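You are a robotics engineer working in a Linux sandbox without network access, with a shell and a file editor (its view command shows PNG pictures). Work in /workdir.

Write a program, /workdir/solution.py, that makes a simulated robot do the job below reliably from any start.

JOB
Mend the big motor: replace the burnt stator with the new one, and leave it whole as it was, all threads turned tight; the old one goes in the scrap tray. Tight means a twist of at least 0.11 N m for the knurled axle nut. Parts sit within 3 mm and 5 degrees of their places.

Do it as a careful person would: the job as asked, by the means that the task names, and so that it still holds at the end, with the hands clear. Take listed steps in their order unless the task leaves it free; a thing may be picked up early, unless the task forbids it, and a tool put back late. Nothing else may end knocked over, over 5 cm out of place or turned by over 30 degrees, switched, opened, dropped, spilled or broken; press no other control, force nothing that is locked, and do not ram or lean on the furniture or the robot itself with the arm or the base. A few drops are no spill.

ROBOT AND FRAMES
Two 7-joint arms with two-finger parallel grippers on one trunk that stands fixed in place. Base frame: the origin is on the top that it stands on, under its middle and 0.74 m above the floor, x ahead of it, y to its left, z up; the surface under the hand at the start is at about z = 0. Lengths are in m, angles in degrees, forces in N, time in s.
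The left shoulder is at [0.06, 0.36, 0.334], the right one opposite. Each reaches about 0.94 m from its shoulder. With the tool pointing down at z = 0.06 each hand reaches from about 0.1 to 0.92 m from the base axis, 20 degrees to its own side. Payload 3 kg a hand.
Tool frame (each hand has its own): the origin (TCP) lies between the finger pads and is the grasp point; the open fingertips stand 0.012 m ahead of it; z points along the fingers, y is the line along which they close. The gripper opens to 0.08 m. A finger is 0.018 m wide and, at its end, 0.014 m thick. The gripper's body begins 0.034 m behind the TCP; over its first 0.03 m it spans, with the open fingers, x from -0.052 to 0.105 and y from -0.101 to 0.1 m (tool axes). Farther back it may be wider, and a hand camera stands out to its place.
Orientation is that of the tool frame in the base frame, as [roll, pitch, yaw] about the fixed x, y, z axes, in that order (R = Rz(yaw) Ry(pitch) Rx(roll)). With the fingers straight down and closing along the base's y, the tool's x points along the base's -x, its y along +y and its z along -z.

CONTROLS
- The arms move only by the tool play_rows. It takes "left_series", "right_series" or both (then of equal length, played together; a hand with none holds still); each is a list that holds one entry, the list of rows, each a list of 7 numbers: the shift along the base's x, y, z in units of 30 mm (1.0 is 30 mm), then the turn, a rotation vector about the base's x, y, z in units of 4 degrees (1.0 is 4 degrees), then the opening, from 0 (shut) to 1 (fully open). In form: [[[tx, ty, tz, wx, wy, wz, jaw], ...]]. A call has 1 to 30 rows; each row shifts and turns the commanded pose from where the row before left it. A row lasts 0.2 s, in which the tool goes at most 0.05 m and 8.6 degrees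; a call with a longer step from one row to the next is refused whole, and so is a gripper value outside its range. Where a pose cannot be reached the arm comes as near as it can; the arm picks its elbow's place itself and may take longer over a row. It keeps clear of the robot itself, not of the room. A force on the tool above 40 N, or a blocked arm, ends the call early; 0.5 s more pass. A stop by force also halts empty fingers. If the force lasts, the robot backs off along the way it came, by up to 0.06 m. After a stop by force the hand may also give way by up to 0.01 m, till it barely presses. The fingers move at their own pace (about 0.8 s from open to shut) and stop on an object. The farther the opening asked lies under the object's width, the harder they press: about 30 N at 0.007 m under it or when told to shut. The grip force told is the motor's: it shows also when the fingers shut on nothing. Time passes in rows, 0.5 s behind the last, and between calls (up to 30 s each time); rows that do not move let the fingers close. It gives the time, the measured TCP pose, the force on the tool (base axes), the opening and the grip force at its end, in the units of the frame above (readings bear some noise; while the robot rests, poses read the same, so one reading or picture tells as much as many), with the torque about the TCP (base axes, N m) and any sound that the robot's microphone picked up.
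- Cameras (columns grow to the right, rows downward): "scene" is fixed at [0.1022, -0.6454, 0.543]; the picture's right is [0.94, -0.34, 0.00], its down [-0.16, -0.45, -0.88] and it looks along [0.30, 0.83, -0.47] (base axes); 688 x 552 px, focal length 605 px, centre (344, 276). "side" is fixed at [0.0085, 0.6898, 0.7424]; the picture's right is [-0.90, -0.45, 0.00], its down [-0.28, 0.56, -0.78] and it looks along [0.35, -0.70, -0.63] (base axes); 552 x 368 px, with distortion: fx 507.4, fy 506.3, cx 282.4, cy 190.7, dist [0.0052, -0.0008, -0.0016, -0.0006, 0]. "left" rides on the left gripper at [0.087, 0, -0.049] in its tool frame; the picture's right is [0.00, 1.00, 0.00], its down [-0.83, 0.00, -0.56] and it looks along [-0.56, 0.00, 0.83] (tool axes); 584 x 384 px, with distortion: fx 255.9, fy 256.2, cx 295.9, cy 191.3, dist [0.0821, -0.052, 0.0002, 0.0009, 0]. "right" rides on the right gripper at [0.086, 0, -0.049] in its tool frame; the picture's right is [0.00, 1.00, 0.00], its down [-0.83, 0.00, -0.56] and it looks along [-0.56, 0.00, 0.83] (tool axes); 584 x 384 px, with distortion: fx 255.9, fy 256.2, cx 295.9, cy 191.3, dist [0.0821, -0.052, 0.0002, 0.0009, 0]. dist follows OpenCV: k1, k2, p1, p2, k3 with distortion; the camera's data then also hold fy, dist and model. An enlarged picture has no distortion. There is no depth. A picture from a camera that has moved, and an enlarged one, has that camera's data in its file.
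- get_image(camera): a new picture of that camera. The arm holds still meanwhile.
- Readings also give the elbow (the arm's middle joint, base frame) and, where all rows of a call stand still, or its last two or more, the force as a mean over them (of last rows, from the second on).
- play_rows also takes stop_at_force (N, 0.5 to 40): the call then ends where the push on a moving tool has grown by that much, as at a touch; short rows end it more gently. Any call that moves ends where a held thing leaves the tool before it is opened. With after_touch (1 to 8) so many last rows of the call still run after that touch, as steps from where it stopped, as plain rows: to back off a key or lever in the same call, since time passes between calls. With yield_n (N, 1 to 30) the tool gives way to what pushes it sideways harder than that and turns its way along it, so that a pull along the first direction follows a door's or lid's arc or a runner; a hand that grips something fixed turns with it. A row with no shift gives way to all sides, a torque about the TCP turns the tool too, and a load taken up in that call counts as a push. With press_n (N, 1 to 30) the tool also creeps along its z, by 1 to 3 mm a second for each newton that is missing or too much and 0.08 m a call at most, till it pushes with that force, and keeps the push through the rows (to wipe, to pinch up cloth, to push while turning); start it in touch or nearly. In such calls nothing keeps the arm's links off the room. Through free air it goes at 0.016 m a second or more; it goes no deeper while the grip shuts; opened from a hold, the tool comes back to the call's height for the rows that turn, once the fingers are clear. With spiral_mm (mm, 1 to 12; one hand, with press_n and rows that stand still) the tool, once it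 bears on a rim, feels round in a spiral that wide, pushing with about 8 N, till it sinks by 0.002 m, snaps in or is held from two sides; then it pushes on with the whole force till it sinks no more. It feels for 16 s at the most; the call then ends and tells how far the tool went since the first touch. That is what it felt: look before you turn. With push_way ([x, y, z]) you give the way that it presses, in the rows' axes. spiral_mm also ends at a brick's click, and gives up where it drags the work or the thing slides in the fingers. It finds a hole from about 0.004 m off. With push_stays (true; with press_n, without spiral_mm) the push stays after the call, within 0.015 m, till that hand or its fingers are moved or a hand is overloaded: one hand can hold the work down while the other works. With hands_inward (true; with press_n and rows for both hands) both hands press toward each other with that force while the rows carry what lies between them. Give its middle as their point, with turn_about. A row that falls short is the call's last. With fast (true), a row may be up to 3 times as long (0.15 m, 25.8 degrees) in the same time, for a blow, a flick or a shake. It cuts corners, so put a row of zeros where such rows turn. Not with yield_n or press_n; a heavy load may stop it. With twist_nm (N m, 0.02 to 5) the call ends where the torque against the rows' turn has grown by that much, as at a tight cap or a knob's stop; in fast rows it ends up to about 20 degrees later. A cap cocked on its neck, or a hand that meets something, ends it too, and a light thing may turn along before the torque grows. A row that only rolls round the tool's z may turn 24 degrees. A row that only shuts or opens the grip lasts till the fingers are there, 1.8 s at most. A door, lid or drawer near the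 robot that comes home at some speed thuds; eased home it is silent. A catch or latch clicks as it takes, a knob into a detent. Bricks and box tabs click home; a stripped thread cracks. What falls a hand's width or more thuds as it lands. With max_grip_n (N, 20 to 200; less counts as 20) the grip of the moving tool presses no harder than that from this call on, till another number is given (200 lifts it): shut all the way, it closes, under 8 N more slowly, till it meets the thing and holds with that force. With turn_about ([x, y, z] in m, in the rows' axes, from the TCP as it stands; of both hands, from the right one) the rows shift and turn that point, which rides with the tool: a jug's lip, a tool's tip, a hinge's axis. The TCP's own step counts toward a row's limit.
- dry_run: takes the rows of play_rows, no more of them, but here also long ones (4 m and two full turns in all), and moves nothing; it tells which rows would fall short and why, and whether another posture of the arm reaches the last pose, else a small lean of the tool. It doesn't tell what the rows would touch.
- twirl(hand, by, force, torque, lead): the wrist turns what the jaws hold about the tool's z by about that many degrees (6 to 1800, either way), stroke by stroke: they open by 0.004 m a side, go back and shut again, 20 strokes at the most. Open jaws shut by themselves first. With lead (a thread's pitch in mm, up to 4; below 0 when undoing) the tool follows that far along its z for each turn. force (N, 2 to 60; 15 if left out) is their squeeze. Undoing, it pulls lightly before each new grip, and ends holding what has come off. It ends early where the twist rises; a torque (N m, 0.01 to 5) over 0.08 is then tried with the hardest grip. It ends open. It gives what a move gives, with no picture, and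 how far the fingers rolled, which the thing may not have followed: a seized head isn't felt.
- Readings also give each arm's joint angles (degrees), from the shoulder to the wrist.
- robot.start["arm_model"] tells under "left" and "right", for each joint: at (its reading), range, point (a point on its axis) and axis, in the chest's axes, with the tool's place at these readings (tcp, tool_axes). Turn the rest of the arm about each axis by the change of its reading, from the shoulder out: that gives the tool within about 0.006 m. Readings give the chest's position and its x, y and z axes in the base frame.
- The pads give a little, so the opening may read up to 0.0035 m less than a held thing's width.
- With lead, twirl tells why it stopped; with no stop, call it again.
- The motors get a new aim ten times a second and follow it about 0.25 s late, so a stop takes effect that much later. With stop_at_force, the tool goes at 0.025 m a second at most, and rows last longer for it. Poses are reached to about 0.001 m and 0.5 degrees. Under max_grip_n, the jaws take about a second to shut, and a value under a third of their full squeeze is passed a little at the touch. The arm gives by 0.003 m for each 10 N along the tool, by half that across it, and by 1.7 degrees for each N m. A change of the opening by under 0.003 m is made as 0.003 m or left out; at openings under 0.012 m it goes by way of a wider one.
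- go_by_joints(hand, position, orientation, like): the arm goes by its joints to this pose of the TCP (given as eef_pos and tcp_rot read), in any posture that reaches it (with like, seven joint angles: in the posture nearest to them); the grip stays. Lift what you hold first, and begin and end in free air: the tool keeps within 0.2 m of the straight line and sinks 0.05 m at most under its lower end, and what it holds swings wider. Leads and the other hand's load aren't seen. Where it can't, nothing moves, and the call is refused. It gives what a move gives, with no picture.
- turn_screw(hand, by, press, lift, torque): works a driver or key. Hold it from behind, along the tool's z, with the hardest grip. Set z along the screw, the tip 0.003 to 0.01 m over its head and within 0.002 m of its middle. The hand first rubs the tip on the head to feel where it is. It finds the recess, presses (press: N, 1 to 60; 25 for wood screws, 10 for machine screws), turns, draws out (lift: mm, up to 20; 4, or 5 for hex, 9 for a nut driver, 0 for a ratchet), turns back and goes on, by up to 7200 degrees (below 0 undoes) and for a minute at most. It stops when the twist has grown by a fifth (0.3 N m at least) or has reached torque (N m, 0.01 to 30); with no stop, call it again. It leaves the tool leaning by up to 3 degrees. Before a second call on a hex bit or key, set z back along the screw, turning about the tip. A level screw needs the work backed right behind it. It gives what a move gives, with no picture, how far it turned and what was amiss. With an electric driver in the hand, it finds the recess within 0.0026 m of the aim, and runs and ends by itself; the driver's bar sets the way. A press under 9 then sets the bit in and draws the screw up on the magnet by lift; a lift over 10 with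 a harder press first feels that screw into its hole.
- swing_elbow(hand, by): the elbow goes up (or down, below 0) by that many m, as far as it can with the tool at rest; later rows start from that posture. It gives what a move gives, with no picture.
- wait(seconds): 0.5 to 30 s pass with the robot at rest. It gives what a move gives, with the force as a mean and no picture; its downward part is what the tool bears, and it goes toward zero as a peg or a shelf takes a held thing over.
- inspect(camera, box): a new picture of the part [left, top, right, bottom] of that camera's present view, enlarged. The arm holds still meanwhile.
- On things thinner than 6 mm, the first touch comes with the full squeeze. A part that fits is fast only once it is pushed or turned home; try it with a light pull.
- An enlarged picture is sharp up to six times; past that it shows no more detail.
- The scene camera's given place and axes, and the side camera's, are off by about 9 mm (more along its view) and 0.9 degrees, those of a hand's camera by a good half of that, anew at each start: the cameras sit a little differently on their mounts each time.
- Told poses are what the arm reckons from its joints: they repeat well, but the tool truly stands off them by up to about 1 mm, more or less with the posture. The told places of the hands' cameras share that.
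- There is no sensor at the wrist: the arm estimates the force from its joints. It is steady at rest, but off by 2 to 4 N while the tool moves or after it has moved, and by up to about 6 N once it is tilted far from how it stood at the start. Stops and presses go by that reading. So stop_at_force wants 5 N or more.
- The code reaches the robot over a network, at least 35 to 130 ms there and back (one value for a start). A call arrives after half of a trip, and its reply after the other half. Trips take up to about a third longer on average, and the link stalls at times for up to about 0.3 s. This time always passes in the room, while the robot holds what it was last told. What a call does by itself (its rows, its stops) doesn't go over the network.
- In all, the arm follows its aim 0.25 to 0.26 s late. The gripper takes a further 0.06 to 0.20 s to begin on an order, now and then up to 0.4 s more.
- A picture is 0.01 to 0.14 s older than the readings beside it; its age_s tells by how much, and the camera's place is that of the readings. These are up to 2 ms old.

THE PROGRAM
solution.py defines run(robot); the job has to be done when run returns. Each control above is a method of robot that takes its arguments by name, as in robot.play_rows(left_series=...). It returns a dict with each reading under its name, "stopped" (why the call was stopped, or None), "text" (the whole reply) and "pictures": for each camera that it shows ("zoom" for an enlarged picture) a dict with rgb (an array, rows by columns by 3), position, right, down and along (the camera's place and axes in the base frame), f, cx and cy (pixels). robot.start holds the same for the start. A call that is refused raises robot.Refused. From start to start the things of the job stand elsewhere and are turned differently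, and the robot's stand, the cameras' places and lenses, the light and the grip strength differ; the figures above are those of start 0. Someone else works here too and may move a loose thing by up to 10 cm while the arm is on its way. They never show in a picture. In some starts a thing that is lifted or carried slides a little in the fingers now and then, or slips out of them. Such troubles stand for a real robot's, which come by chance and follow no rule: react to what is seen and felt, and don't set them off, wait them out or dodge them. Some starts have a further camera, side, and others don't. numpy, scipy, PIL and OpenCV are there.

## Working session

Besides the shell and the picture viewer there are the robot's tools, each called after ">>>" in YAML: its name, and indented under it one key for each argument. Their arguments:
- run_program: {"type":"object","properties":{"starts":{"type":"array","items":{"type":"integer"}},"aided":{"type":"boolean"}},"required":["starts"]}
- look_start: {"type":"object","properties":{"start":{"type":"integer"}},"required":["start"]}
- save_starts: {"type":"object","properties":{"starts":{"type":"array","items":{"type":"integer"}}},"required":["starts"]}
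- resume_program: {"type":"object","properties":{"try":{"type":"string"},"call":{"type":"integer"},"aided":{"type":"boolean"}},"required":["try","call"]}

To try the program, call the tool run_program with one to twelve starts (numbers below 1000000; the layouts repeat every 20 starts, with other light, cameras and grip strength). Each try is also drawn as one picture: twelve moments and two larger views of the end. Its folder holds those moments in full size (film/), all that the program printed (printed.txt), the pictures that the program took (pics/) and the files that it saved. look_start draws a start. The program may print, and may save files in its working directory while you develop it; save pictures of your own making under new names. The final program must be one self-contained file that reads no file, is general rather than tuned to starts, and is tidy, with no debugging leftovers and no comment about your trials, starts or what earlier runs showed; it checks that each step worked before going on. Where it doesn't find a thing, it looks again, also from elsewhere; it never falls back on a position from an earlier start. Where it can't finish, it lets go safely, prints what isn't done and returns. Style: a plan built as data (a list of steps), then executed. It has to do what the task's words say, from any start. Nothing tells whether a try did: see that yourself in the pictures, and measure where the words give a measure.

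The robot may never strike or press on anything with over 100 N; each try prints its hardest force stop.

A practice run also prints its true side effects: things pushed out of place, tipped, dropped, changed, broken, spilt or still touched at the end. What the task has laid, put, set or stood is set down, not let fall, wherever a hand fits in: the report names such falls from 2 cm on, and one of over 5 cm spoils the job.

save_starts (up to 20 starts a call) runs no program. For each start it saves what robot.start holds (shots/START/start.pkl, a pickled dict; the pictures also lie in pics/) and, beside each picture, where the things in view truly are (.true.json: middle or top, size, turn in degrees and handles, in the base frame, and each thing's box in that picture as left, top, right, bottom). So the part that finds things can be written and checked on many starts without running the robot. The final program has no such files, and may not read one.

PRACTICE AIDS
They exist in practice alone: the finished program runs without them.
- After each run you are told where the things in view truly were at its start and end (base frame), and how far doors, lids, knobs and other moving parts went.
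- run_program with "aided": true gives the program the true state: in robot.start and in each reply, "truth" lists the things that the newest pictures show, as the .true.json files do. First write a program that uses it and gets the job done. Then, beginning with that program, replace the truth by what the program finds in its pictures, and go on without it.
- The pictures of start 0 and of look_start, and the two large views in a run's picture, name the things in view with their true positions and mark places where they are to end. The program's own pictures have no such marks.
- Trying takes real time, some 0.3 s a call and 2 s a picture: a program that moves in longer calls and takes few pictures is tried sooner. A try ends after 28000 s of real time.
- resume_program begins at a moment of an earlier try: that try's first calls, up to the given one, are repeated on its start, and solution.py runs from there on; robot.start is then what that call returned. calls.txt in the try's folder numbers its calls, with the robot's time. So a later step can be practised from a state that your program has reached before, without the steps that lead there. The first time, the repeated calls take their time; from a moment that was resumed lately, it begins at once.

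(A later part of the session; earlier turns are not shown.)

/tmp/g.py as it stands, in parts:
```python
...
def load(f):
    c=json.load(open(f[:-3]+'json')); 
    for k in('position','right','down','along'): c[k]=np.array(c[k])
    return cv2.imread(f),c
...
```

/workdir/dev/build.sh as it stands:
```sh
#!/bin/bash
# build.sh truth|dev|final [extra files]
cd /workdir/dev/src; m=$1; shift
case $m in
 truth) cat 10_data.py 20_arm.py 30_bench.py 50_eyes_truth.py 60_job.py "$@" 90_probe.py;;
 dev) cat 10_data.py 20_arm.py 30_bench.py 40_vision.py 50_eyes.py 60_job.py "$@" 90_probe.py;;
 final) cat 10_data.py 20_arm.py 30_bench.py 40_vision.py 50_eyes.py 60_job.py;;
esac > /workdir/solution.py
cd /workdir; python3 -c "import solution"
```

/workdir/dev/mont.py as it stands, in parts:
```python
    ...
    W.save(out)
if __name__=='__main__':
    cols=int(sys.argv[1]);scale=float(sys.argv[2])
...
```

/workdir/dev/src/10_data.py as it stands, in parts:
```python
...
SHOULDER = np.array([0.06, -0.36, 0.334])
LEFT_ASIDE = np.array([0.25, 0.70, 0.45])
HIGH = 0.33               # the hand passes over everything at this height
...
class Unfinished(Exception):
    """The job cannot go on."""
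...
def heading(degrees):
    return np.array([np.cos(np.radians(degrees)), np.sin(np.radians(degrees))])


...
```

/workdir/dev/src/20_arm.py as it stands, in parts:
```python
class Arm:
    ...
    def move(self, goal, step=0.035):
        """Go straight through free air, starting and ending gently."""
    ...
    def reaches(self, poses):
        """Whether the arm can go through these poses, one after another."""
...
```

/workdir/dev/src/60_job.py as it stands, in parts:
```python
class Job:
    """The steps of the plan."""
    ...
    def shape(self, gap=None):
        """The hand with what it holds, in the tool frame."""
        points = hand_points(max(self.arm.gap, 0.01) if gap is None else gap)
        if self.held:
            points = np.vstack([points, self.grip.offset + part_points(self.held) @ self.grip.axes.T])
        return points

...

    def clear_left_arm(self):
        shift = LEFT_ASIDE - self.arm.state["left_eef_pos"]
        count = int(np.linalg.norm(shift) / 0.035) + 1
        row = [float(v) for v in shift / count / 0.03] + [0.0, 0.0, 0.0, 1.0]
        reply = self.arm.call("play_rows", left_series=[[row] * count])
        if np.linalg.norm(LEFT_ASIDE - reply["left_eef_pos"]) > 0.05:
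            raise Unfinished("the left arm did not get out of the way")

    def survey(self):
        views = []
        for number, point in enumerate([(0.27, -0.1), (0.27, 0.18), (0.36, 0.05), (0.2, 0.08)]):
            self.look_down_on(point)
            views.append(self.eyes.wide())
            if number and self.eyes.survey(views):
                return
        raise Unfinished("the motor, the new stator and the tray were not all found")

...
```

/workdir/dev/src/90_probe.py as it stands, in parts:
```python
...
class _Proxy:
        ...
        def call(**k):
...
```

View /tmp/m.png

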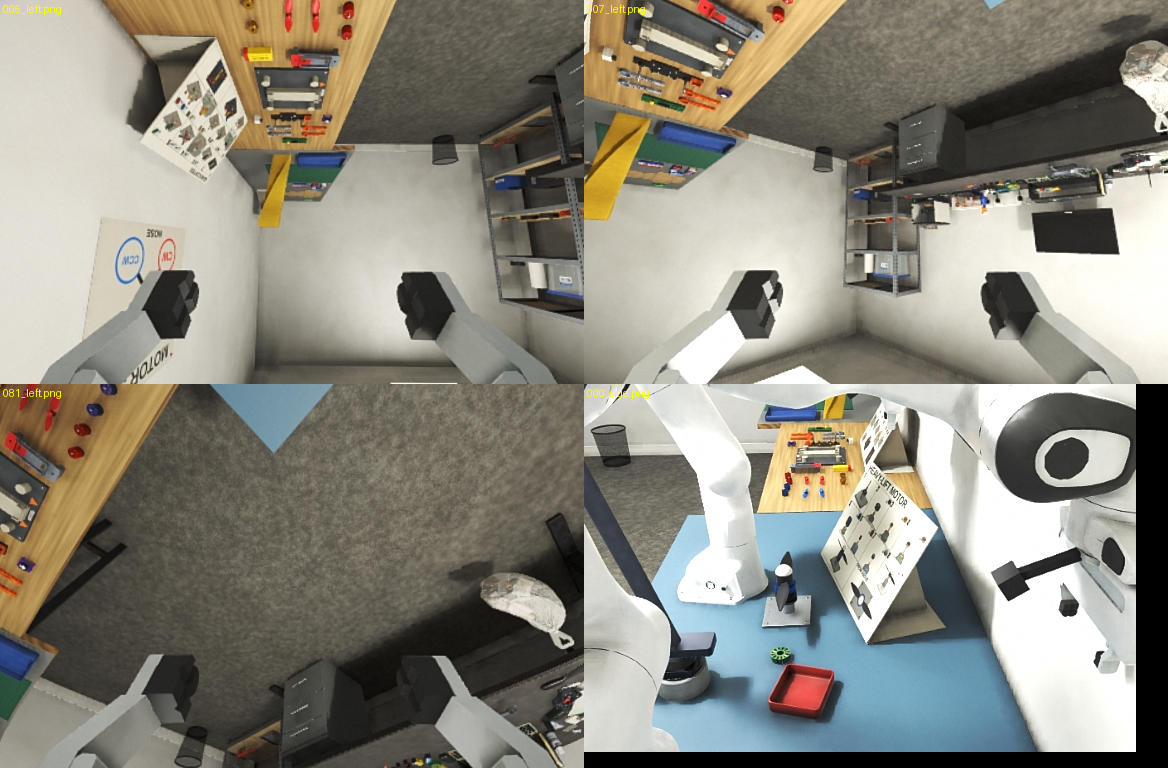

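View /workdir/runs/021_start14/film.png

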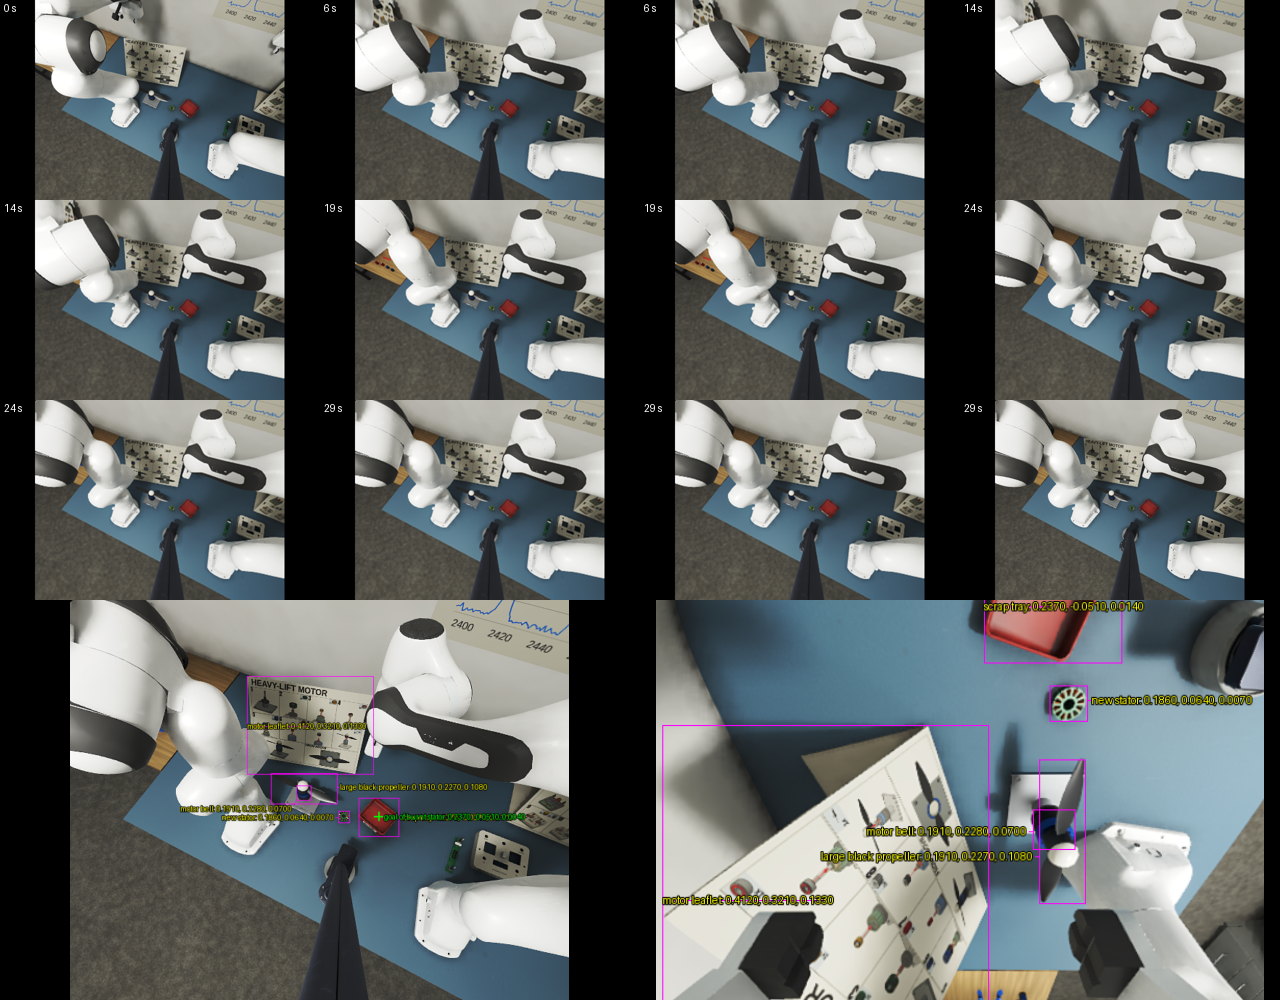

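```bash
cd /workdir && python3 - <<'E'
import pickle,numpy as np,json,glob
from scipy.spatial.transform import Rotation as R
s=pickle.load(open('shots/14/start.pkl','rb'))
m=s['arm_model']['left']
def fk(q):
    T=np.eye(4)
    for a,p,d in zip(m['axis'],m['point'],np.array(q)-m['at']):
        r=R.from_rotvec(np.radians(d)*np.array(a)).as_matrix();M=np.eye(4);M[:3,:3]=r;M[:3,3]=p-r@p;T=T@M
    return (T@[*m['tcp'],1])[:3]+[0,0,.334],R.from_matrix(T[:3,:3]@np.array(m['tool_axes']).T).as_euler('xyz',degrees=True)
for q in ([0,0,0,110,0,70,0],[-135,0,0,110,0,70,0],[-135,10,0,100,0,70,0],[0,10,0,100,0,70,0],[0,15,0,95,0,70,0],[0,20,0,90,0,70,0]): print(q,*[x.round(3) for x in fk(q)])
for k in range(20):
    T={}
    for f in glob.glob(f'shots/{k}/pics/*.true.json'):
        d=json.load(open(f)); d=d if isinstance(d,list) else d.get('things',d)
        for t in d: T[t['name']]=t
    st=pickle.load(open(f'shots/{k}/start.pkl','rb'))
    print(k,T.get('motor bell',{}).get('centre'),T.get('new stator',{}).get('centre'),st['left_eef_pos'],st['right_eef_pos'])
E
cat > dev/src/x_left.py <<'E'


def run(robot):
    job = Job(robot)
    M = np.array([0.191, 0.2275])
    job.arm.move(np.array([0.33, 0.05, 0.33, 90, 0]))
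    def test():
        for z, lean in ((0.33, 0), (0.26, 0), (0.17, 0), (0.11, 0), (0.077, 0), (0.07, 36)):
            out = ""
            for yaw in range(-30, 291, 20):
                out += "Y" if job.arm.reaches([np.array([0.33, 0.05, 0.2, yaw, lean]), np.array([*M, max(z, 0.17), yaw, lean]), np.array([*M, z, yaw, lean])]) else "."
            print("   ", z, lean, out)
    for a in (45, 90, 135, 150):
        r = job.arm.call("go_by_joints", hand="left", position=[*map(float, np.array([0.06, 0.36]) + (0.5 if a < 90 else 0.6) * heading(a)), 0.45], orientation=[180, 0, 180 + a], like=[-a, 10, 0, 100, 0, 70, 0])
        print(r["left_eef_pos"], r["left_joint angles"], r["left_elbow"], r["stopped"])
        if a > 100: test()
E
dev/build.sh truth x_left.py
```

```text
[0, 0, 0, 110, 0, 70, 0] [0.62  0.36  0.389] [-1.79997e+02  2.00000e-03 -1.80000e+02]
[-135, 0, 0, 110, 0, 70, 0] [-0.336  0.756  0.389] [-1.79997e+02  2.00000e-03 -4.50000e+01]
[-135, 10, 0, 100, 0, 70, 0] [-0.374  0.794  0.37 ] [-1.79997e+02  4.00000e-03 -4.50000e+01]
[0, 10, 0, 100, 0, 70, 0] [0.673 0.36  0.37 ] [-1.79997e+02  4.00000e-03  1.80000e+02]
[0, 15, 0, 95, 0, 70, 0] [0.699 0.36  0.357] [-1.79998e+02  4.00000e-03  1.79999e+02]
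[0, 20, 0, 90, 0, 70, 0] [0.723 0.36  0.342] [-1.79998e+02  5.00000e-03  1.79999e+02]
0 [0.291, 0.178, 0.07] [0.271, 0.042, 0.007] [0.4096, 0.4186, 0.3853] [0.484, 0.0299, 0.3702]
1 [0.291, 0.078, 0.07] [0.31, -0.095, 0.007] [0.5422, 0.3305, 0.3503] [0.5537, -0.2144, 0.3709]
2 [0.291, 0.228, 0.07] [0.273, 0.089, 0.007] [0.4589, 0.4992, 0.331] [0.4838, 0.0392, 0.3912]
3 [0.241, 0.128, 0.07] [0.183, -0.047, 0.007] [0.4695, 0.3368, 0.3759] [0.4837, -0.0342, 0.4133]
4 [0.291, 0.178, 0.07] [0.374, 0.044, 0.007] [0.4431, 0.5043, 0.3603] [0.4826, 0.0492, 0.3691]
5 [0.291, 0.178, 0.07] [0.27, 0.046, 0.007] [0.5091, 0.471, 0.3167] [0.5779, -0.0379, 0.3394]
6 [0.191, 0.178, 0.07] [0.098, -0.04, 0.007] [0.3491, 0.5263, 0.3565] [0.578, 0.0303, 0.346]
7 [0.291, 0.078, 0.07] [0.246, 0.199, 0.007] [0.5811, 0.3484, 0.3846] [0.5025, -0.124, 0.4002]
8 [0.241, 0.228, 0.07] [0.214, 0.053, 0.007] [0.3941, 0.5448, 0.386] [0.5396, 0.0986, 0.3542]
9 [0.241, 0.128, 0.07] [0.133, 0.058, 0.007] [0.3758, 0.3786, 0.4043] [0.5998, -0.0655, 0.3377]
10 [0.241, 0.128, 0.07] [0.197, 0.014, 0.007] [0.4717, 0.4055, 0.3652] [0.5555, -0.0648, 0.3434]
11 [0.241, 0.128, 0.07] [0.112, -0.069, 0.007] [0.5069, 0.4409, 0.3076] [0.4791, -0.0757, 0.3907]
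12 [0.241, 0.178, 0.07] [0.33, 0.057, 0.007] [0.4193, 0.5247, 0.3435] [0.5573, -0.0145, 0.3094]
13 [0.241, 0.128, 0.07] [0.26, -0.054, 0.007] [0.5447, 0.3448, 0.3196] [0.4826, -0.0476, 0.4122]
14 [0.191, 0.228, 0.07] [0.186, 0.064, 0.007] [0.4536, 0.4946, 0.3855] [0.5732, -0.3597, 0.3858]
15 [0.291, 0.128, 0.07] [0.124, -0.051, 0.007] [0.5104, 0.3256, 0.3773] [0.5395, -0.1301, 0.3787]
16 [0.291, 0.078, 0.07] [0.295, -0.088, 0.007] [0.5562, 0.2478, 0.3377] [0.5872, -0.234, 0.3966]
17 [0.291, 0.278, 0.07] [0.124, 0.126, 0.007] [0.3372, 0.4656, 0.3741] [0.6022, 0.0796, 0.3297]
18 [0.291, 0.128, 0.07] [0.252, -0.138, 0.007] [0.5244, 0.3219, 0.3983] [0.5388, -0.0721, 0.3564]
19 [0.291, 0.228, 0.07] [0.331, 0.057, 0.007] [0.3161, 0.4246, 0.3375] [0.5375, 0.018, 0.4031]
```

>>> run_program:
  starts: [14]
  aided: true

```text
start 14: the program ran to its end; ended at 28 s after 209 calls; force stops 0; side effects: none; picture: runs/022_start14/film.png
truly, at the start (base frame, m): new stator middle [0.186, 0.064, 0.007], turned -61.0 degrees; motor bell middle [0.191, 0.228, 0.07], turned -90.0 degrees; large black propeller middle [0.191, 0.227, 0.108], turned -90.0 degrees; lift scrap top [0.237, -0.051, 0.004], turned -107.0 degrees; motor leaflet middle [0.412, 0.321, 0.133], turned -76.0 degrees
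truly, at the end (base frame, m): new stator middle [0.186, 0.064, 0.007], turned -61.0 degrees; motor bell middle [0.191, 0.228, 0.07], turned -90.0 degrees; large black propeller middle [0.191, 0.227, 0.108], turned -90.0 degrees; lift scrap top [0.237, -0.051, 0.004], turned -107.0 degrees; scrap tray middle [0.237, -0.051, 0.014], turned -107.0 degrees; motor leaflet middle [0.412, 0.321, 0.133], turned -76.0 degrees
 [0.4136, 0.7124, 0.4496] [-43.6, -11.4, -1.2, 114.1, -0.3, 77.2, 0.2] [0.072, 0.374, 0.66] None
 [0.06, 0.959, 0.4497] [-84.9, 6.7, -5.5, 92.8, 0.8, 80.6, -0.4] [0.062, 0.479, 0.638] None
 [-0.3633, 0.7849, 0.4501] [-130.4, 6.9, -4.8, 92.5, 0.5, 80.7, -0.5] [-0.0231, 0.4461, 0.6379] None
     0.33 0 YYYYYYYYYYYYYYYYY
     0.26 0 YYYYYYYYYYYYYYYYY
     0.17 0 YYYYYYYYYYYYYYYYY
     0.11 0 YYY...YYYYYY...YY
     0.077 0 .YY...YYYYY....Y.
     0.07 36 YYY...........Y..
 [-0.4596, 0.6603, 0.4495] [-136.5, 7.2, -14.5, 92.4, 1.9, 80.8, -1.2] [-0.04, 0.427, 0.6381] None
     0.33 0 YYYYYYYYYYYYYYYYY
     0.26 0 YYYYYYYYYYYYYYYYY
     0.17 0 YYYYYYYYYYYYYYYYY
     0.11 0 YYY...YYYYYY...YY
     0.077 0 .YY...YYYYY....Y.
     0.07 36 YYY...........Y..
calls 209, pictures 0, real 29 s, cpu 1 s
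```

```bash
cd /workdir && python3 - <<'E'
import re
p='dev/src/60_job.py'; s=open(p).read()
a=s.index("    def clear_left_arm"); b=s.index("    def survey")
s=s[:a]+'''    def clear_left_arm(self):
        """Swing the left arm round until it points away from the work."""
        for angle, reach in ((45, 0.5), (90, 0.6), (135, 0.6)):
            point = [*(LEFT_SHOULDER + reach * heading(angle)), 0.45]
            reply = self.arm.call("go_by_joints", hand="left", position=[float(v) for v in point],
                                  orientation=[180, 0, 180 + angle], like=[-angle, 10, 0, 100, 0, 70, 0])
            if np.linalg.norm(np.subtract(point, reply["left_eef_pos"])) > 0.05:
                raise Unfinished("the left arm did not get out of the way")

'''+s[b:]
open(p,'w').write(s)
p='dev/src/10_data.py'; s=open(p).read()
s=s.replace("LEFT_ASIDE = np.array([0.25, 0.70, 0.45])","LEFT_SHOULDER = np.array([0.06, 0.36])")
open(p,'w').write(s)
E
dev/build.sh truth
```

```text
(no output)
```

>>> run_program:
  starts: [0,14,6,3]
  aided: true

```text
start 0: the program ran to its end; ended at 432 s after 192 calls; force stops 0; side effects: none; picture: runs/023_start0/film.png
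truly, at the start (base frame, m): new stator middle [0.271, 0.042, 0.007], turned 165.0 degrees; motor bell middle [0.291, 0.178, 0.07], turned -90.0 degrees; large black propeller middle [0.291, 0.178, 0.108], turned -90.0 degrees; lift scrap top [0.259, -0.157, 0.004], turned -65.0 degrees; motor leaflet middle [0.582, 0.191, 0.133], turned -82.0 degrees
truly, at the end (base frame, m): new stator middle [0.271, 0.042, 0.007], turned 165.0 degrees; brass collar middle [0.345, 0.011, 0.004], turned -160.0 degrees; ball bearing middle [0.187, 0.018, 0.004], turned -40.0 degrees; motor bell middle [0.15, 0.102, 0.02], turned -80.0 degrees; red spacer middle [0.307, 0.276, 0.007], turned -58.0 degrees; knurled axle nut middle [0.196, 0.147, 0.006], turned -125.0 degrees; large black propeller middle [0.407, 0.09, 0.024], turned -80.0 degrees; burnt stator middle [0.291, 0.178, 0.056], turned -96.0 degrees; lift scrap top [0.259, -0.157, 0.004], turned -65.0 degrees; motor leaflet middle [0.582, 0.191, 0.133], turned -82.0 degrees; scrap tray middle [0.259, -0.157, 0.014], turned -65.0 degrees
5   HEARD ['heard: thud'] call 70
5   knurled nut: it slipped out of the fingers
5   TILTED {'name': 'knurled axle nut', 'centre': [0.21, 0.109, 0.006], 'size': [0.022, 0.022, 0.012], 'yaw': -95.0, 'tilt': 180, 'foot_top_z': [0.0, 0.012]}
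5   looking for the knurled nut
5   TILTED {'name': 'knurled axle nut', 'centre': [0.21, 0.109, 0.006], 'size': [0.022, 0.022, 0.012], 'yaw': -95.0, 'tilt': 180, 'foot_top_z': [0.0, 0.012]}
5   TILTED {'name': 'knurled axle nut', 'centre': [0.21, 0.109, 0.006], 'size': [0.022, 0.022, 0.012], 'yaw': -95.0, 'tilt': 180, 'foot_top_z': [0.0, 0.012]}
5   SLID [ 0.0003 -0.0002  0.0001] 180
5   SLID [ 0.0002 -0.0003 -0.0002] 179
5   TILTED {'name': 'knurled axle nut', 'centre': [0.196, 0.147, 0.006], 'size': [0.022, 0.022, 0.012], 'yaw': -125.0, 'tilt': 180, 'foot_top_z': [0.0, 0.012]}
8   SLID [ 0.0002 -0.0003  0.002 ] 0
10   burnt stator: it slipped out of the fingers
10 stopped: the hand cannot get at the burnt stator
10 not done: put the burnt stator in the scrap tray; fit the new stator; fit the brass collar; fit the bearing; fit the bell; fit the red spacer; screw on the knurled nut; turn the nut tight; push on the
calls 192, pictures 38, real 158 s, cpu 9 s

start 14: the program ran to its end; ended at 544 s after 191 calls; force stops 0; side effects: lift stator burnt is still touched; picture: runs/023_start14/film.png
truly, at the start (base frame, m): new stator middle [0.186, 0.064, 0.007], turned -61.0 degrees; motor bell middle [0.191, 0.228, 0.07], turned -90.0 degrees; large black propeller middle [0.191, 0.227, 0.108], turned -90.0 degrees; lift scrap top [0.237, -0.051, 0.004], turned -107.0 degrees; motor leaflet middle [0.412, 0.321, 0.133], turned -76.0 degrees
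truly, at the end (base frame, m): new stator middle [0.186, 0.064, 0.007], turned -61.0 degrees; brass collar middle [0.144, -0.018, 0.004], turned -61.0 degrees; ball bearing middle [0.26, 0.066, 0.004], turned 179.0 degrees; motor bell middle [0.131, 0.113, 0.02], turned -100.0 degrees; red spacer middle [0.286, 0.197, 0.007], turned 179.0 degrees; knurled axle nut middle [0.244, 0.125, 0.006], turned -153.0 degrees; large black propeller middle [0.373, -0.005, 0.024], turned -60.0 degrees; burnt stator middle [0.191, 0.227, 0.13], turned -90.0 degrees; lift scrap top [0.237, -0.051, 0.004], turned -107.0 degrees; motor leaflet middle [0.412, 0.321, 0.133], turned -76.0 degrees; scrap tray middle [0.237, -0.051, 0.014], turned -107.0 degrees
5   SLID [-0.0008  0.0001  0.0016] 1
10   NO ROOM IN TRAY
10 stopped: there is no free spot for the burnt stator
10 not done: put the burnt stator in the scrap tray; fit the new stator; fit the brass collar; fit the bearing; fit the bell; fit the red spacer; screw on the knurled nut; turn the nut tight; push on the
calls 191, pictures 28, real 203 s, cpu 7 s

start 6: the program ran to its end; ended at 57 s after 79 calls; force stops 0; side effects: lift prop is still touched; picture: runs/023_start6/film.png
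truly, at the start (base frame, m): new stator middle [0.098, -0.04, 0.007], turned -47.0 degrees; motor bell middle [0.191, 0.178, 0.07], turned -90.0 degrees; large black propeller middle [0.191, 0.178, 0.108], turned -90.0 degrees; lift scrap top [0.225, -0.014, 0.004], turned -84.0 degrees; motor leaflet middle [0.432, 0.133, 0.133], turned -81.0 degrees
truly, at the end (base frame, m): new stator middle [0.098, -0.04, 0.007], turned -47.0 degrees; motor bell middle [0.19, 0.177, 0.07], turned -90.0 degrees; red spacer middle [0.191, 0.177, 0.092], turned -90.0 degrees; knurled axle nut middle [0.191, 0.178, 0.105], turned -90.0 degrees; large black propeller middle [0.19, 0.178, 0.146], turned -90.0 degrees; lift scrap top [0.225, -0.014, 0.004], turned -84.0 degrees; scrap tray middle [0.225, -0.014, 0.014], turned -84.0 degrees; motor leaflet middle [0.432, 0.133, 0.133], turned -81.0 degrees
4 stopped: there is no free spot for the propeller
4 not done: pull off the propeller; unscrew the knurled nut; take off the red spacer; take off the bell; take off the bearing; take off the brass collar; put the burnt stator in the scrap tray; fit the 
calls 79, pictures 9, real 31 s, cpu 2 s

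start 3: the program ran to its end; ended at 271 s after 72 calls; force stops 0; side effects: none; picture: runs/023_start3/film.png
truly, at the start (base frame, m): new stator middle [0.183, -0.047, 0.007], turned -156.0 degrees; motor bell middle [0.241, 0.128, 0.07], turned -90.0 degrees; large black propeller middle [0.241, 0.127, 0.108], turned -90.0 degrees; lift scrap top [0.17, -0.157, 0.004], turned -78.0 degrees; motor leaflet middle [0.539, 0.212, 0.133], turned -96.0 degrees
truly, at the end (base frame, m): new stator middle [0.183, -0.047, 0.007], turned -156.0 degrees; motor bell middle [0.241, 0.127, 0.07], turned -90.0 degrees; red spacer middle [0.241, 0.127, 0.092], turned -90.0 degrees; knurled axle nut middle [0.242, 0.071, 0.014], turned 162.0 degrees; large black propeller middle [0.328, 0.225, 0.024], turned -80.0 degrees; lift scrap top [0.17, -0.157, 0.004], turned -78.0 degrees; scrap tray middle [0.17, -0.157, 0.014], turned -78.0 degrees; motor leaflet middle [0.539, 0.212, 0.133], turned -96.0 degrees
5   HEARD ['heard: thud'] call 70
5   knurled nut: it slipped out of the fingers
5 stopped: the hand cannot get at the knurled nut
5 not done: unscrew the knurled nut; take off the red spacer; take off the bell; take off the bearing; take off the brass collar; put the burnt stator in the scrap tray; fit the new stator; fit the bras
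calls 72, pictures 14, real 97 s, cpu 3 s
```

```bash
cd /workdir; cat dev/tr.sh; grep -v dry_run runs/023_start0/trace.txt | sed -n '48,66p' | cut -c1-270; echo; grep -v dry_run runs/023_start0/trace.txt | tail -12 | cut -c1-270;  grep dry_run runs/023_start0/trace.txt | tail -3 | cut -c1-250; echo; grep -v dry_run runs/023_start3/trace.txt | tail -14 | cut -c1-270
```

```text
#!/bin/bash
# tr.sh rundir from to
sed -n "${2:-1},${3:-9999}p" /workdir/runs/$1*/trace.txt | sed 's/play_rows play<//; s/play_rows //; s/(right hand): the force on the tool//; s/the commanded pos.*//' | tr -s ' ' | cut -c1-${4:-235}
  59 t=  78.7 play_rows play<move<reach_round<fetch                  p=[0.2905, 0.1779, 0.1333] r=[-180.0, -0.1, -90.2] F=[-0.6, -0.3, 2.2] Mz=0.11 gap=0.0376 g=0.1 q=[41, 25, 25, 119, -17, 39, -11]  
  60 t=  80.5 play_rows play<feel<reach_round<fetch                  p=[0.2906, 0.1779, 0.1124] r=[-180.0, -0.1, -90.2] F=[-0.5, -0.4, 2.7] Mz=0.17 gap=0.0376 g=0.0 q=[42, 27, 24, 119, -18, 37, -10]  
  61 t= 152.3 twirl     twirl<run_thread<fetch<bring                 p=[0.2905, 0.1777, 0.1156] r=[179.3, -0.4, 110.6] F=[-0.3, 0.7, 1.7] Mz=-0.1 gap=0.0342 g=0.1 q=[11, 43, 58, 116, -51, 49, -190]  
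  62 t= 223.1 twirl     twirl<run_thread<fetch<bring                 p=[0.2908, 0.1778, 0.1192] r=[180.0, -0.6, 111.6] F=[0.3, -0.6, 0.8] Mz=0.02 gap=0.0341 g=0.1 q=[10, 44, 59, 116, -51, 49, -192]  
  63 t= 224.3 play_rows play<move<run_thread<fetch                   p=[0.2906, 0.178, 0.1193] r=[179.9, 0.1, 111.6] F=[-0.3, -0.1, 1.2] Mz=0.23 gap=0.0341 g=0.0 q=[10, 44, 59, 116, -51, 50, -192]  
  64 t= 254.0 twirl     twirl<run_thread<fetch<bring                 p=[0.2907, 0.177, 0.1252] r=[179.9, -0.1, 111.6] F=[-0.7, 0.4, 0.4] Mz=0.03 gap=0.0211 g=30.4 q=[9, 43, 60, 116, -50, 50, -192] it has come off its thread and is still held 
  65 t= 255.2 play_rows stand<set_gap<shut_on<fetch                  p=[0.2907, 0.177, 0.1252] r=[179.9, -0.1, 111.6] F=[-0.7, 0.3, 0.3] Mz=0.03 gap=0.0211 g=30.0 q=[9, 43, 60, 116, -50, 50, -192]  
  66 t= 257.0 play_rows play<feel<fetch<bring                        p=[0.2903, 0.1771, 0.1496] r=[179.9, -0.1, 111.6] F=[-0.4, 0.1, -0.3] Mz=-0.02 gap=0.0211 g=29.6 q=[7, 41, 63, 116, -48, 52, -193]  
  67 inspect 
  69 t= 265.0 play_rows play<move<travel<set_down                    p=[0.2153, 0.1537, 0.1492] r=[179.9, 0.1, -100.9] F=[0.2, -0.6, 1.4] Mz=0.04 gap=0.0211 g=29.8 q=[39, 17, 33, 129, -15, 36, 4]  
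  70 t= 266.0 play_rows play<move<travel<set_down                    p=[0.2082, 0.1514, 0.1498] r=[179.8, 0.2, -120.6] F=[-0.8, -0.2, 2.1] Mz=0.01 gap=0.0 g=22.8 q=[43, 15, 30, 130, -13, 36, 23] stopped in row 3 (right hand): the held thing left the tool; the commanded 
  71 t= 267.8 play_rows stand<set_gap<back_off<bring                 p=[0.2082, 0.1513, 0.1494] r=[179.8, 0.1, -120.6] F=[-0.3, -0.3, 1.9] Mz=0.11 gap=0.038 g=0.1 q=[43, 15, 30, 130, -13, 36, 23]  
  72 t= 268.6 play_rows play<feel<back_off<bring                     p=[0.2082, 0.1513, 0.1494] r=[179.9, 0.1, -120.6] F=[0.0, -0.3, 1.7] Mz=0.09 gap=0.038 g=0.0 q=[43, 15, 30, 130, -13, 36, 23]  
  74 t= 271.0 play_rows play<move<travel<look_at                     p=[0.2083, 0.1517, 0.149] r=[-179.9, -0.1, -165.3] F=[-0.3, -0.2, 1.1] Mz=-0.07 gap=0.038 g=0.1 q=[49, 15, 23, 130, -10, 36, 66]  
  75 t= 272.6 play_rows play<move<travel<look_at                     p=[0.2088, 0.1508, 0.0699] r=[-179.9, -0.1, -165.1] F=[-1.0, 0.1, 1.2] Mz=0.18 gap=0.038 g=0.1 q=[53, 25, 18, 129, -17, 27, 71]  
  76 inspect 
  78 t= 275.5 play_rows play<move<travel<look_down_on                p=[0.2087, 0.1506, 0.3304] r=[179.9, 0.1, -165.1] F=[-0.7, -0.1, 1.4] Mz=-0.05 gap=0.038 g=0.0 q=[46, -2, 26, 121, 1, 60, 57]  
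  79 t= 278.1 play_rows play<move<travel<look_down_on                p=[0.2307, 0.1903, 0.3301] r=[-180.0, -34.1, -120.0] F=[1.2, 0.5, 2.1] Mz=-0.07 gap=0.038 g=0.1 q=[50, 31, 27, 76, -3, 108, 18]  
  80 get_image 

 180 t= 413.0 play_rows play<move<travel<look_at                     p=[0.3445, 0.0117, 0.0699] r=[-180.0, 0.0, -159.9] F=[0.5, -0.8, -0.2] Mz=-0.12 gap=0.0361 g=0.1 q=[32, 18, 17, 142, -15, 20, 44]  
 181 inspect 
 183 t= 414.8 play_rows play<move<travel<look_at                     p=[0.3449, 0.0112, 0.1408] r=[-180.0, 0.0, -160.0] F=[-0.6, -0.1, 0.4] Mz=0.15 gap=0.0361 g=0.0 q=[28, 6, 23, 143, -5, 30, 36]  
 184 t= 416.9 play_rows play<move<travel<look_at                     p=[0.291, 0.1775, 0.1412] r=[-179.9, -36.2, -160.0] F=[0.2, 0.5, 1.4] Mz=0.33 gap=0.0361 g=0.1 q=[36, 39, 28, 94, 6, 76, 40]  
 185 inspect 
 186 t= 418.4 play_rows stand<set_gap<reach_round<fetch              p=[0.2908, 0.1775, 0.1409] r=[180.0, -36.1, -160.0] F=[0.1, 0.7, 1.3] Mz=0.35 gap=0.0571 g=0.0 q=[36, 39, 28, 95, 6, 76, 40]  
 187 t= 419.6 play_rows play<move<reach_round<fetch                  p=[0.2909, 0.1777, 0.1336] r=[180.0, -36.1, -160.0] F=[0.9, 0.0, 3.0] Mz=0.37 gap=0.0571 g=0.0 q=[36, 40, 28, 95, 5, 75, 40]  
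 188 t= 423.4 play_rows play<feel<reach_round<fetch                  p=[0.2909, 0.1776, 0.0689] r=[180.0, -36.1, -160.0] F=[0.0, 0.0, 2.9] Mz=0.29 gap=0.0571 g=0.0 q=[37, 47, 26, 94, 4, 70, 39]  
 189 t= 425.0 play_rows stand<set_gap<shut_on<fetch                  p=[0.2909, 0.1776, 0.069] r=[180.0, -36.1, -160.0] F=[0.2, -0.3, 3.0] Mz=0.28 gap=0.0401 g=29.6 q=[37, 47, 26, 94, 4, 70, 39]  
 190 t= 428.0 play_rows play<feel<fetch<bring                        p=[0.2912, 0.1776, 0.1178] r=[180.0, -36.1, -160.1] F=[0.2, 1.5, 2.5] Mz=0.05 gap=0.0074 g=30.2 q=[36, 42, 27, 95, 5, 74, 39] stopped in row 13 (right hand): the held thing left the tool; the commanded
 191 t= 429.8 play_rows stand<set_gap<back_off<bring                 p=[0.2912, 0.1776, 0.1179] r=[180.0, -36.1, -160.2] F=[-0.3, 0.3, 2.3] Mz=0.08 gap=0.0571 g=0.1 q=[36, 42, 27, 95, 5, 74, 39]  
 192 t= 432.2 play_rows play<feel<back_off<bring                     p=[0.291, 0.1775, 0.1524] r=[180.0, -36.0, -160.1] F=[0.0, -0.5, 1.8] Mz=0.0 gap=0.0571 g=0.1 q=[36, 38, 28, 95, 6, 77, 40]  
 162 dry_run 
 172 dry_run 
 182 dry_run 

  58 t=  77.2 play_rows stand<set_gap<reach_round<fetch              p=[0.241, 0.1269, 0.1571] r=[180.0, 0.2, -90.0] F=[0.0, 0.2, 0.6] Mz=-0.01 gap=0.0374 g=0.1 q=[36, 13, 33, 133, -12, 35, -11]  
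  59 t=  78.7 play_rows play<move<reach_round<fetch                  p=[0.241, 0.1275, 0.133] r=[180.0, 0.2, -90.0] F=[-1.0, 0.1, 1.2] Mz=-0.05 gap=0.0374 g=0.0 q=[37, 16, 31, 133, -15, 33, -9]  
  60 t=  80.5 play_rows play<feel<reach_round<fetch                  p=[0.2408, 0.1275, 0.1123] r=[180.0, 0.2, -90.0] F=[-0.6, -0.4, 2.3] Mz=0.11 gap=0.0374 g=0.1 q=[38, 19, 29, 133, -18, 30, -7]  
  61 t= 153.4 twirl     twirl<run_thread<fetch<bring                 p=[0.2407, 0.1274, 0.1179] r=[179.7, 0.0, 120.2] F=[-1.0, 1.0, 0.9] Mz=-0.02 gap=0.0339 g=0.0 q=[2, 39, 65, 129, -54, 45, -194]  
  62 t= 154.7 play_rows play<move<run_thread<fetch                   p=[0.2406, 0.1276, 0.1161] r=[-179.8, 0.1, 120.2] F=[-0.1, -0.2, 0.1] Mz=-0.03 gap=0.0339 g=0.0 q=[2, 39, 65, 129, -53, 46, -194]  
  63 t= 227.7 twirl     twirl<run_thread<fetch<bring                 p=[0.2403, 0.1281, 0.1218] r=[179.5, 0.1, 120.6] F=[-0.1, 0.4, 0.3] Mz=-0.03 gap=0.0328 g=0.0 q=[2, 39, 66, 129, -54, 46, -194]  
  64 t= 228.9 play_rows play<move<run_thread<fetch                   p=[0.2409, 0.1276, 0.1186] r=[-180.0, 0.2, 120.5] F=[0.7, 0.1, 1.6] Mz=-0.03 gap=0.0328 g=0.1 q=[2, 40, 66, 129, -54, 46, -194]  
  65 t= 259.4 twirl     twirl<run_thread<fetch<bring                 p=[0.2408, 0.1273, 0.1261] r=[179.9, 0.3, 120.8] F=[-1.5, -0.4, -0.3] Mz=0.01 gap=0.0211 g=28.8 q=[1, 39, 67, 129, -53, 47, -195] it has come off its thread and is still held 
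  66 t= 260.6 play_rows stand<set_gap<shut_on<fetch                  p=[0.2408, 0.1273, 0.126] r=[179.9, 0.3, 120.8] F=[-1.5, -0.4, -0.3] Mz=0.01 gap=0.0207 g=38.1 q=[1, 39, 67, 129, -53, 47, -195]  
  67 t= 262.4 play_rows play<feel<fetch<bring                        p=[0.2409, 0.1272, 0.1499] r=[179.9, 0.3, 120.8] F=[0.4, 0.5, 1.3] Mz=-0.02 gap=0.0207 g=37.1 q=[-1, 37, 71, 129, -50, 49, -196]  
  68 inspect 
  70 t= 268.3 play_rows play<move<travel<set_down                    p=[0.24, 0.0659, 0.1505] r=[-179.8, 0.1, -16.3] F=[1.1, 0.6, 1.2] Mz=-0.02 gap=0.0 g=29.0 q=[1, 9, 63, 144, -16, 32, -85] stopped in row 20 (right hand): the held thing left the tool; the commanded pos
  71 t= 269.9 play_rows stand<set_gap<back_off<bring                 p=[0.2403, 0.066, 0.1504] r=[-179.8, 0.1, -16.3] F=[0.1, 0.7, 0.4] Mz=0.01 gap=0.0378 g=0.1 q=[1, 9, 63, 144, -16, 32, -85]  
  72 t= 270.7 play_rows play<feel<back_off<bring                     p=[0.2403, 0.066, 0.1504] r=[-179.8, 0.1, -16.3] F=[0.0, 0.7, 0.4] Mz=0.01 gap=0.0378 g=0.0 q=[1, 9, 63, 144, -16, 32, -85]  
```

```bash
cd /workdir && grep dry_run runs/023_start6/trace.txt | tail -40 | cut -c1-200 | awk 'NR%5==0'; grep -v dry_run runs/023_start6/trace.txt | tail -3 | cut -c1-270; echo; tail -12 runs/023_start14/trace.txt | cut -c1-250; cat runs/023_start14/log.txt | grep twirl
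```

```text
  44 dry_run row 5, 6, 7, 8 (row 5: the arm is stretched; short by 0.025 m and 9.0 degrees; no clear posture reaches the last pose from here; it does with the tool turned by [30.0, 0.0, 0.0] degrees a
  49 dry_run row 3, 4, 5 (row 3: the arm is stretched; short by 0.017 m and 4.0 degrees; no clear posture reaches the last pose from here)
  54 dry_run row 3, 4, 5, 6, 7 (row 3: the arm would meet the other arm; short by 0.004 m and 0.0 degrees; no clear posture reaches the last pose from here)
  59 dry_run row 5, 6, 7, 8 (row 5: the arm is stretched; short by 0.042 m and 15.0 degrees; no clear posture reaches the last pose from here; it does with the tool turned by [30.0, 0.0, 0.0] degrees 
  64 dry_run row 3, 4, 5, 6, 7 (row 3: the arm would meet the other arm; short by 0.014 m and 2.0 degrees; no clear posture reaches the last pose from here)
  69 dry_run row 5, 6, 7, 8 (row 5: the arm is stretched; short by 0.056 m and 18.0 degrees; no clear posture reaches the last pose from here)
  74 dry_run row 3, 4, 5, 6, 7 (row 3: the arm would meet the other arm; short by 0.004 m and 0.0 degrees; no clear posture reaches the last pose from here)
  79 dry_run row 3, 4, 5, 6, 7 (row 3: the arm would meet the other arm; short by 0.019 m and 3.0 degrees; no clear posture reaches the last pose from here)
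  37 t=  50.5 play_rows stand<set_gap<shut_on<fetch                  p=[0.1908, 0.1775, 0.1058] r=[-180.0, -0.1, -90.0] F=[1.0, 0.1, 0.4] Mz=-0.05 gap=0.0376 g=35.5 q=[44, 25, 31, 125, -23, 34, 2]  
  38 t=  53.0 play_rows play<feel<fetch<bring                        p=[0.1916, 0.1778, 0.1436] r=[-180.0, -0.1, -90.1] F=[0.6, 0.4, -1.1] Mz=-0.19 gap=0.0376 g=35.9 q=[41, 20, 34, 126, -19, 38, 0]  ['heard: pop']
  39 inspect 

 180 dry_run row 3, 4, 5, 6, 7 (row 3: the arm would meet the other arm; short by 0.115 m and 9.0 degrees; no clear posture reaches the last pose from here)
 181 dry_run row 3, 4, 5, 6, 7, 8 (row 3: the arm would meet the other arm; short by 0.065 m and 25.0 degrees; no clear posture reaches the last pose from here)
 182 dry_run row 3, 4, 5, 6, 7, 8 (row 3: the arm would meet the other arm; short by 0.017 m and 7.0 degrees; no clear posture reaches the last pose from here; it does with the tool turned by [6.0, -11.0, 9.0] deg
 183 dry_run row 3, 4, 5, 6, 7 (row 3: the arm would meet the other arm; short by 0.115 m and 9.0 degrees; no clear posture reaches the last pose from here)
 184 dry_run row 3, 4, 5, 6, 7, 8 (row 3: the arm would meet the other arm; short by 0.018 m and 7.0 degrees; another posture of the arm reaches the last pose)
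 185 dry_run row 3, 4, 5, 6, 7, 8 (row 3: the arm would meet the other arm; short by 0.014 m and 5.0 degrees; another posture of the arm reaches the last pose)
 186 dry_run row 3, 4, 5, 6, 7, 8 (row 3: the arm would meet the other arm; short by 0.016 m and 8.0 degrees; another posture of the arm reaches the last pose)
 187 dry_run row 3, 4, 5, 6, 7 (row 3: the arm would meet the other arm; short by 0.11 m and 24.0 degrees; no clear posture reaches the last pose from here)
 188 dry_run row 3, 4, 5, 6, 7 (row 3: the arm would meet the other arm; short by 0.124 m and 9.0 degrees; no clear posture reaches the last pose from here)
 189 dry_run row 3, 4, 5, 6, 7 (row 3: the arm would meet the other arm; short by 0.095 m and 24.0 degrees; no clear posture reaches the last pose from here)
 190 dry_run row 3, 4, 5, 6, 7 (row 3: the arm would meet the other arm; short by 0.111 m and 33.0 degrees; no clear posture reaches the last pose from here)
 191 dry_run row 3, 4, 5, 6, 7, 8 (row 3: the arm would meet the other arm; short by 0.022 m and 10.0 degrees; another posture of the arm reaches the last pose)
  .twirl None -361.0 [0.1904 0.2277 0.1145]
  .twirl None -360.0 [0.1906 0.2279 0.1153]
  .twirl None -360.0 [0.1906 0.2276 0.1161]
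  .twirl None -360.0 [0.1908 0.2279 0.1179]
  .twirl it has come off its thread and is still held -850.0 [0.1905 0.2276 0.1266]
```

```bash
cd /workdir && cat > dev/shots.py <<'E'
import pickle,sys,cv2,numpy as np
def load(run):
    L=pickle.load(open(f'/workdir/runs/{run}/shots.pkl','rb'))
    for s in L: s['pic']['rgb']=cv2.imdecode(s['pic']['rgb'],1); s['run']=run
    return L
def sheet(ims,labels=None,cols=4,scale=0.5,out='/tmp/m.png'):
    ims=[cv2.resize(i,None,fx=scale,fy=scale,interpolation=cv2.INTER_AREA if scale<1 else cv2.INTER_CUBIC) for i in ims]
    h=max(i.shape[0] for i in ims);w=max(i.shape[1] for i in ims);rows=(len(ims)+cols-1)//cols
    W=np.zeros((h*rows,w*min(cols,len(ims)),3),np.uint8)
    for k,i in enumerate(ims):
        i=i.copy()
        if labels: cv2.putText(i,labels[k],(3,13),0,0.42,(0,0,0),3);cv2.putText(i,labels[k],(3,13),0,0.42,(255,255,0),1)
        W[h*(k//cols):h*(k//cols)+i.shape[0],w*(k%cols):w*(k%cols)+i.shape[1]]=i
    cv2.imwrite(out,W[...,::-1])
if __name__=='__main__':
    L=load(sys.argv[1]);a,b=int(sys.argv[2]),int(sys.argv[3]);L=[s for s in L if a<=s['n']<=b]
    sheet([s['pic']['rgb'] for s in L],[f"{s['n']} {s['path'][2]} {s['path'][3]} {s['loc'].get('part','')}" for s in L],int(sys.argv[4]) if len(sys.argv)>4 else 4,float(sys.argv[5]) if len(sys.argv)>5 else 0.55)
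E
python3 dev/shots.py 023_start0 36 200 5 0.5
```

```text
(no output)
```

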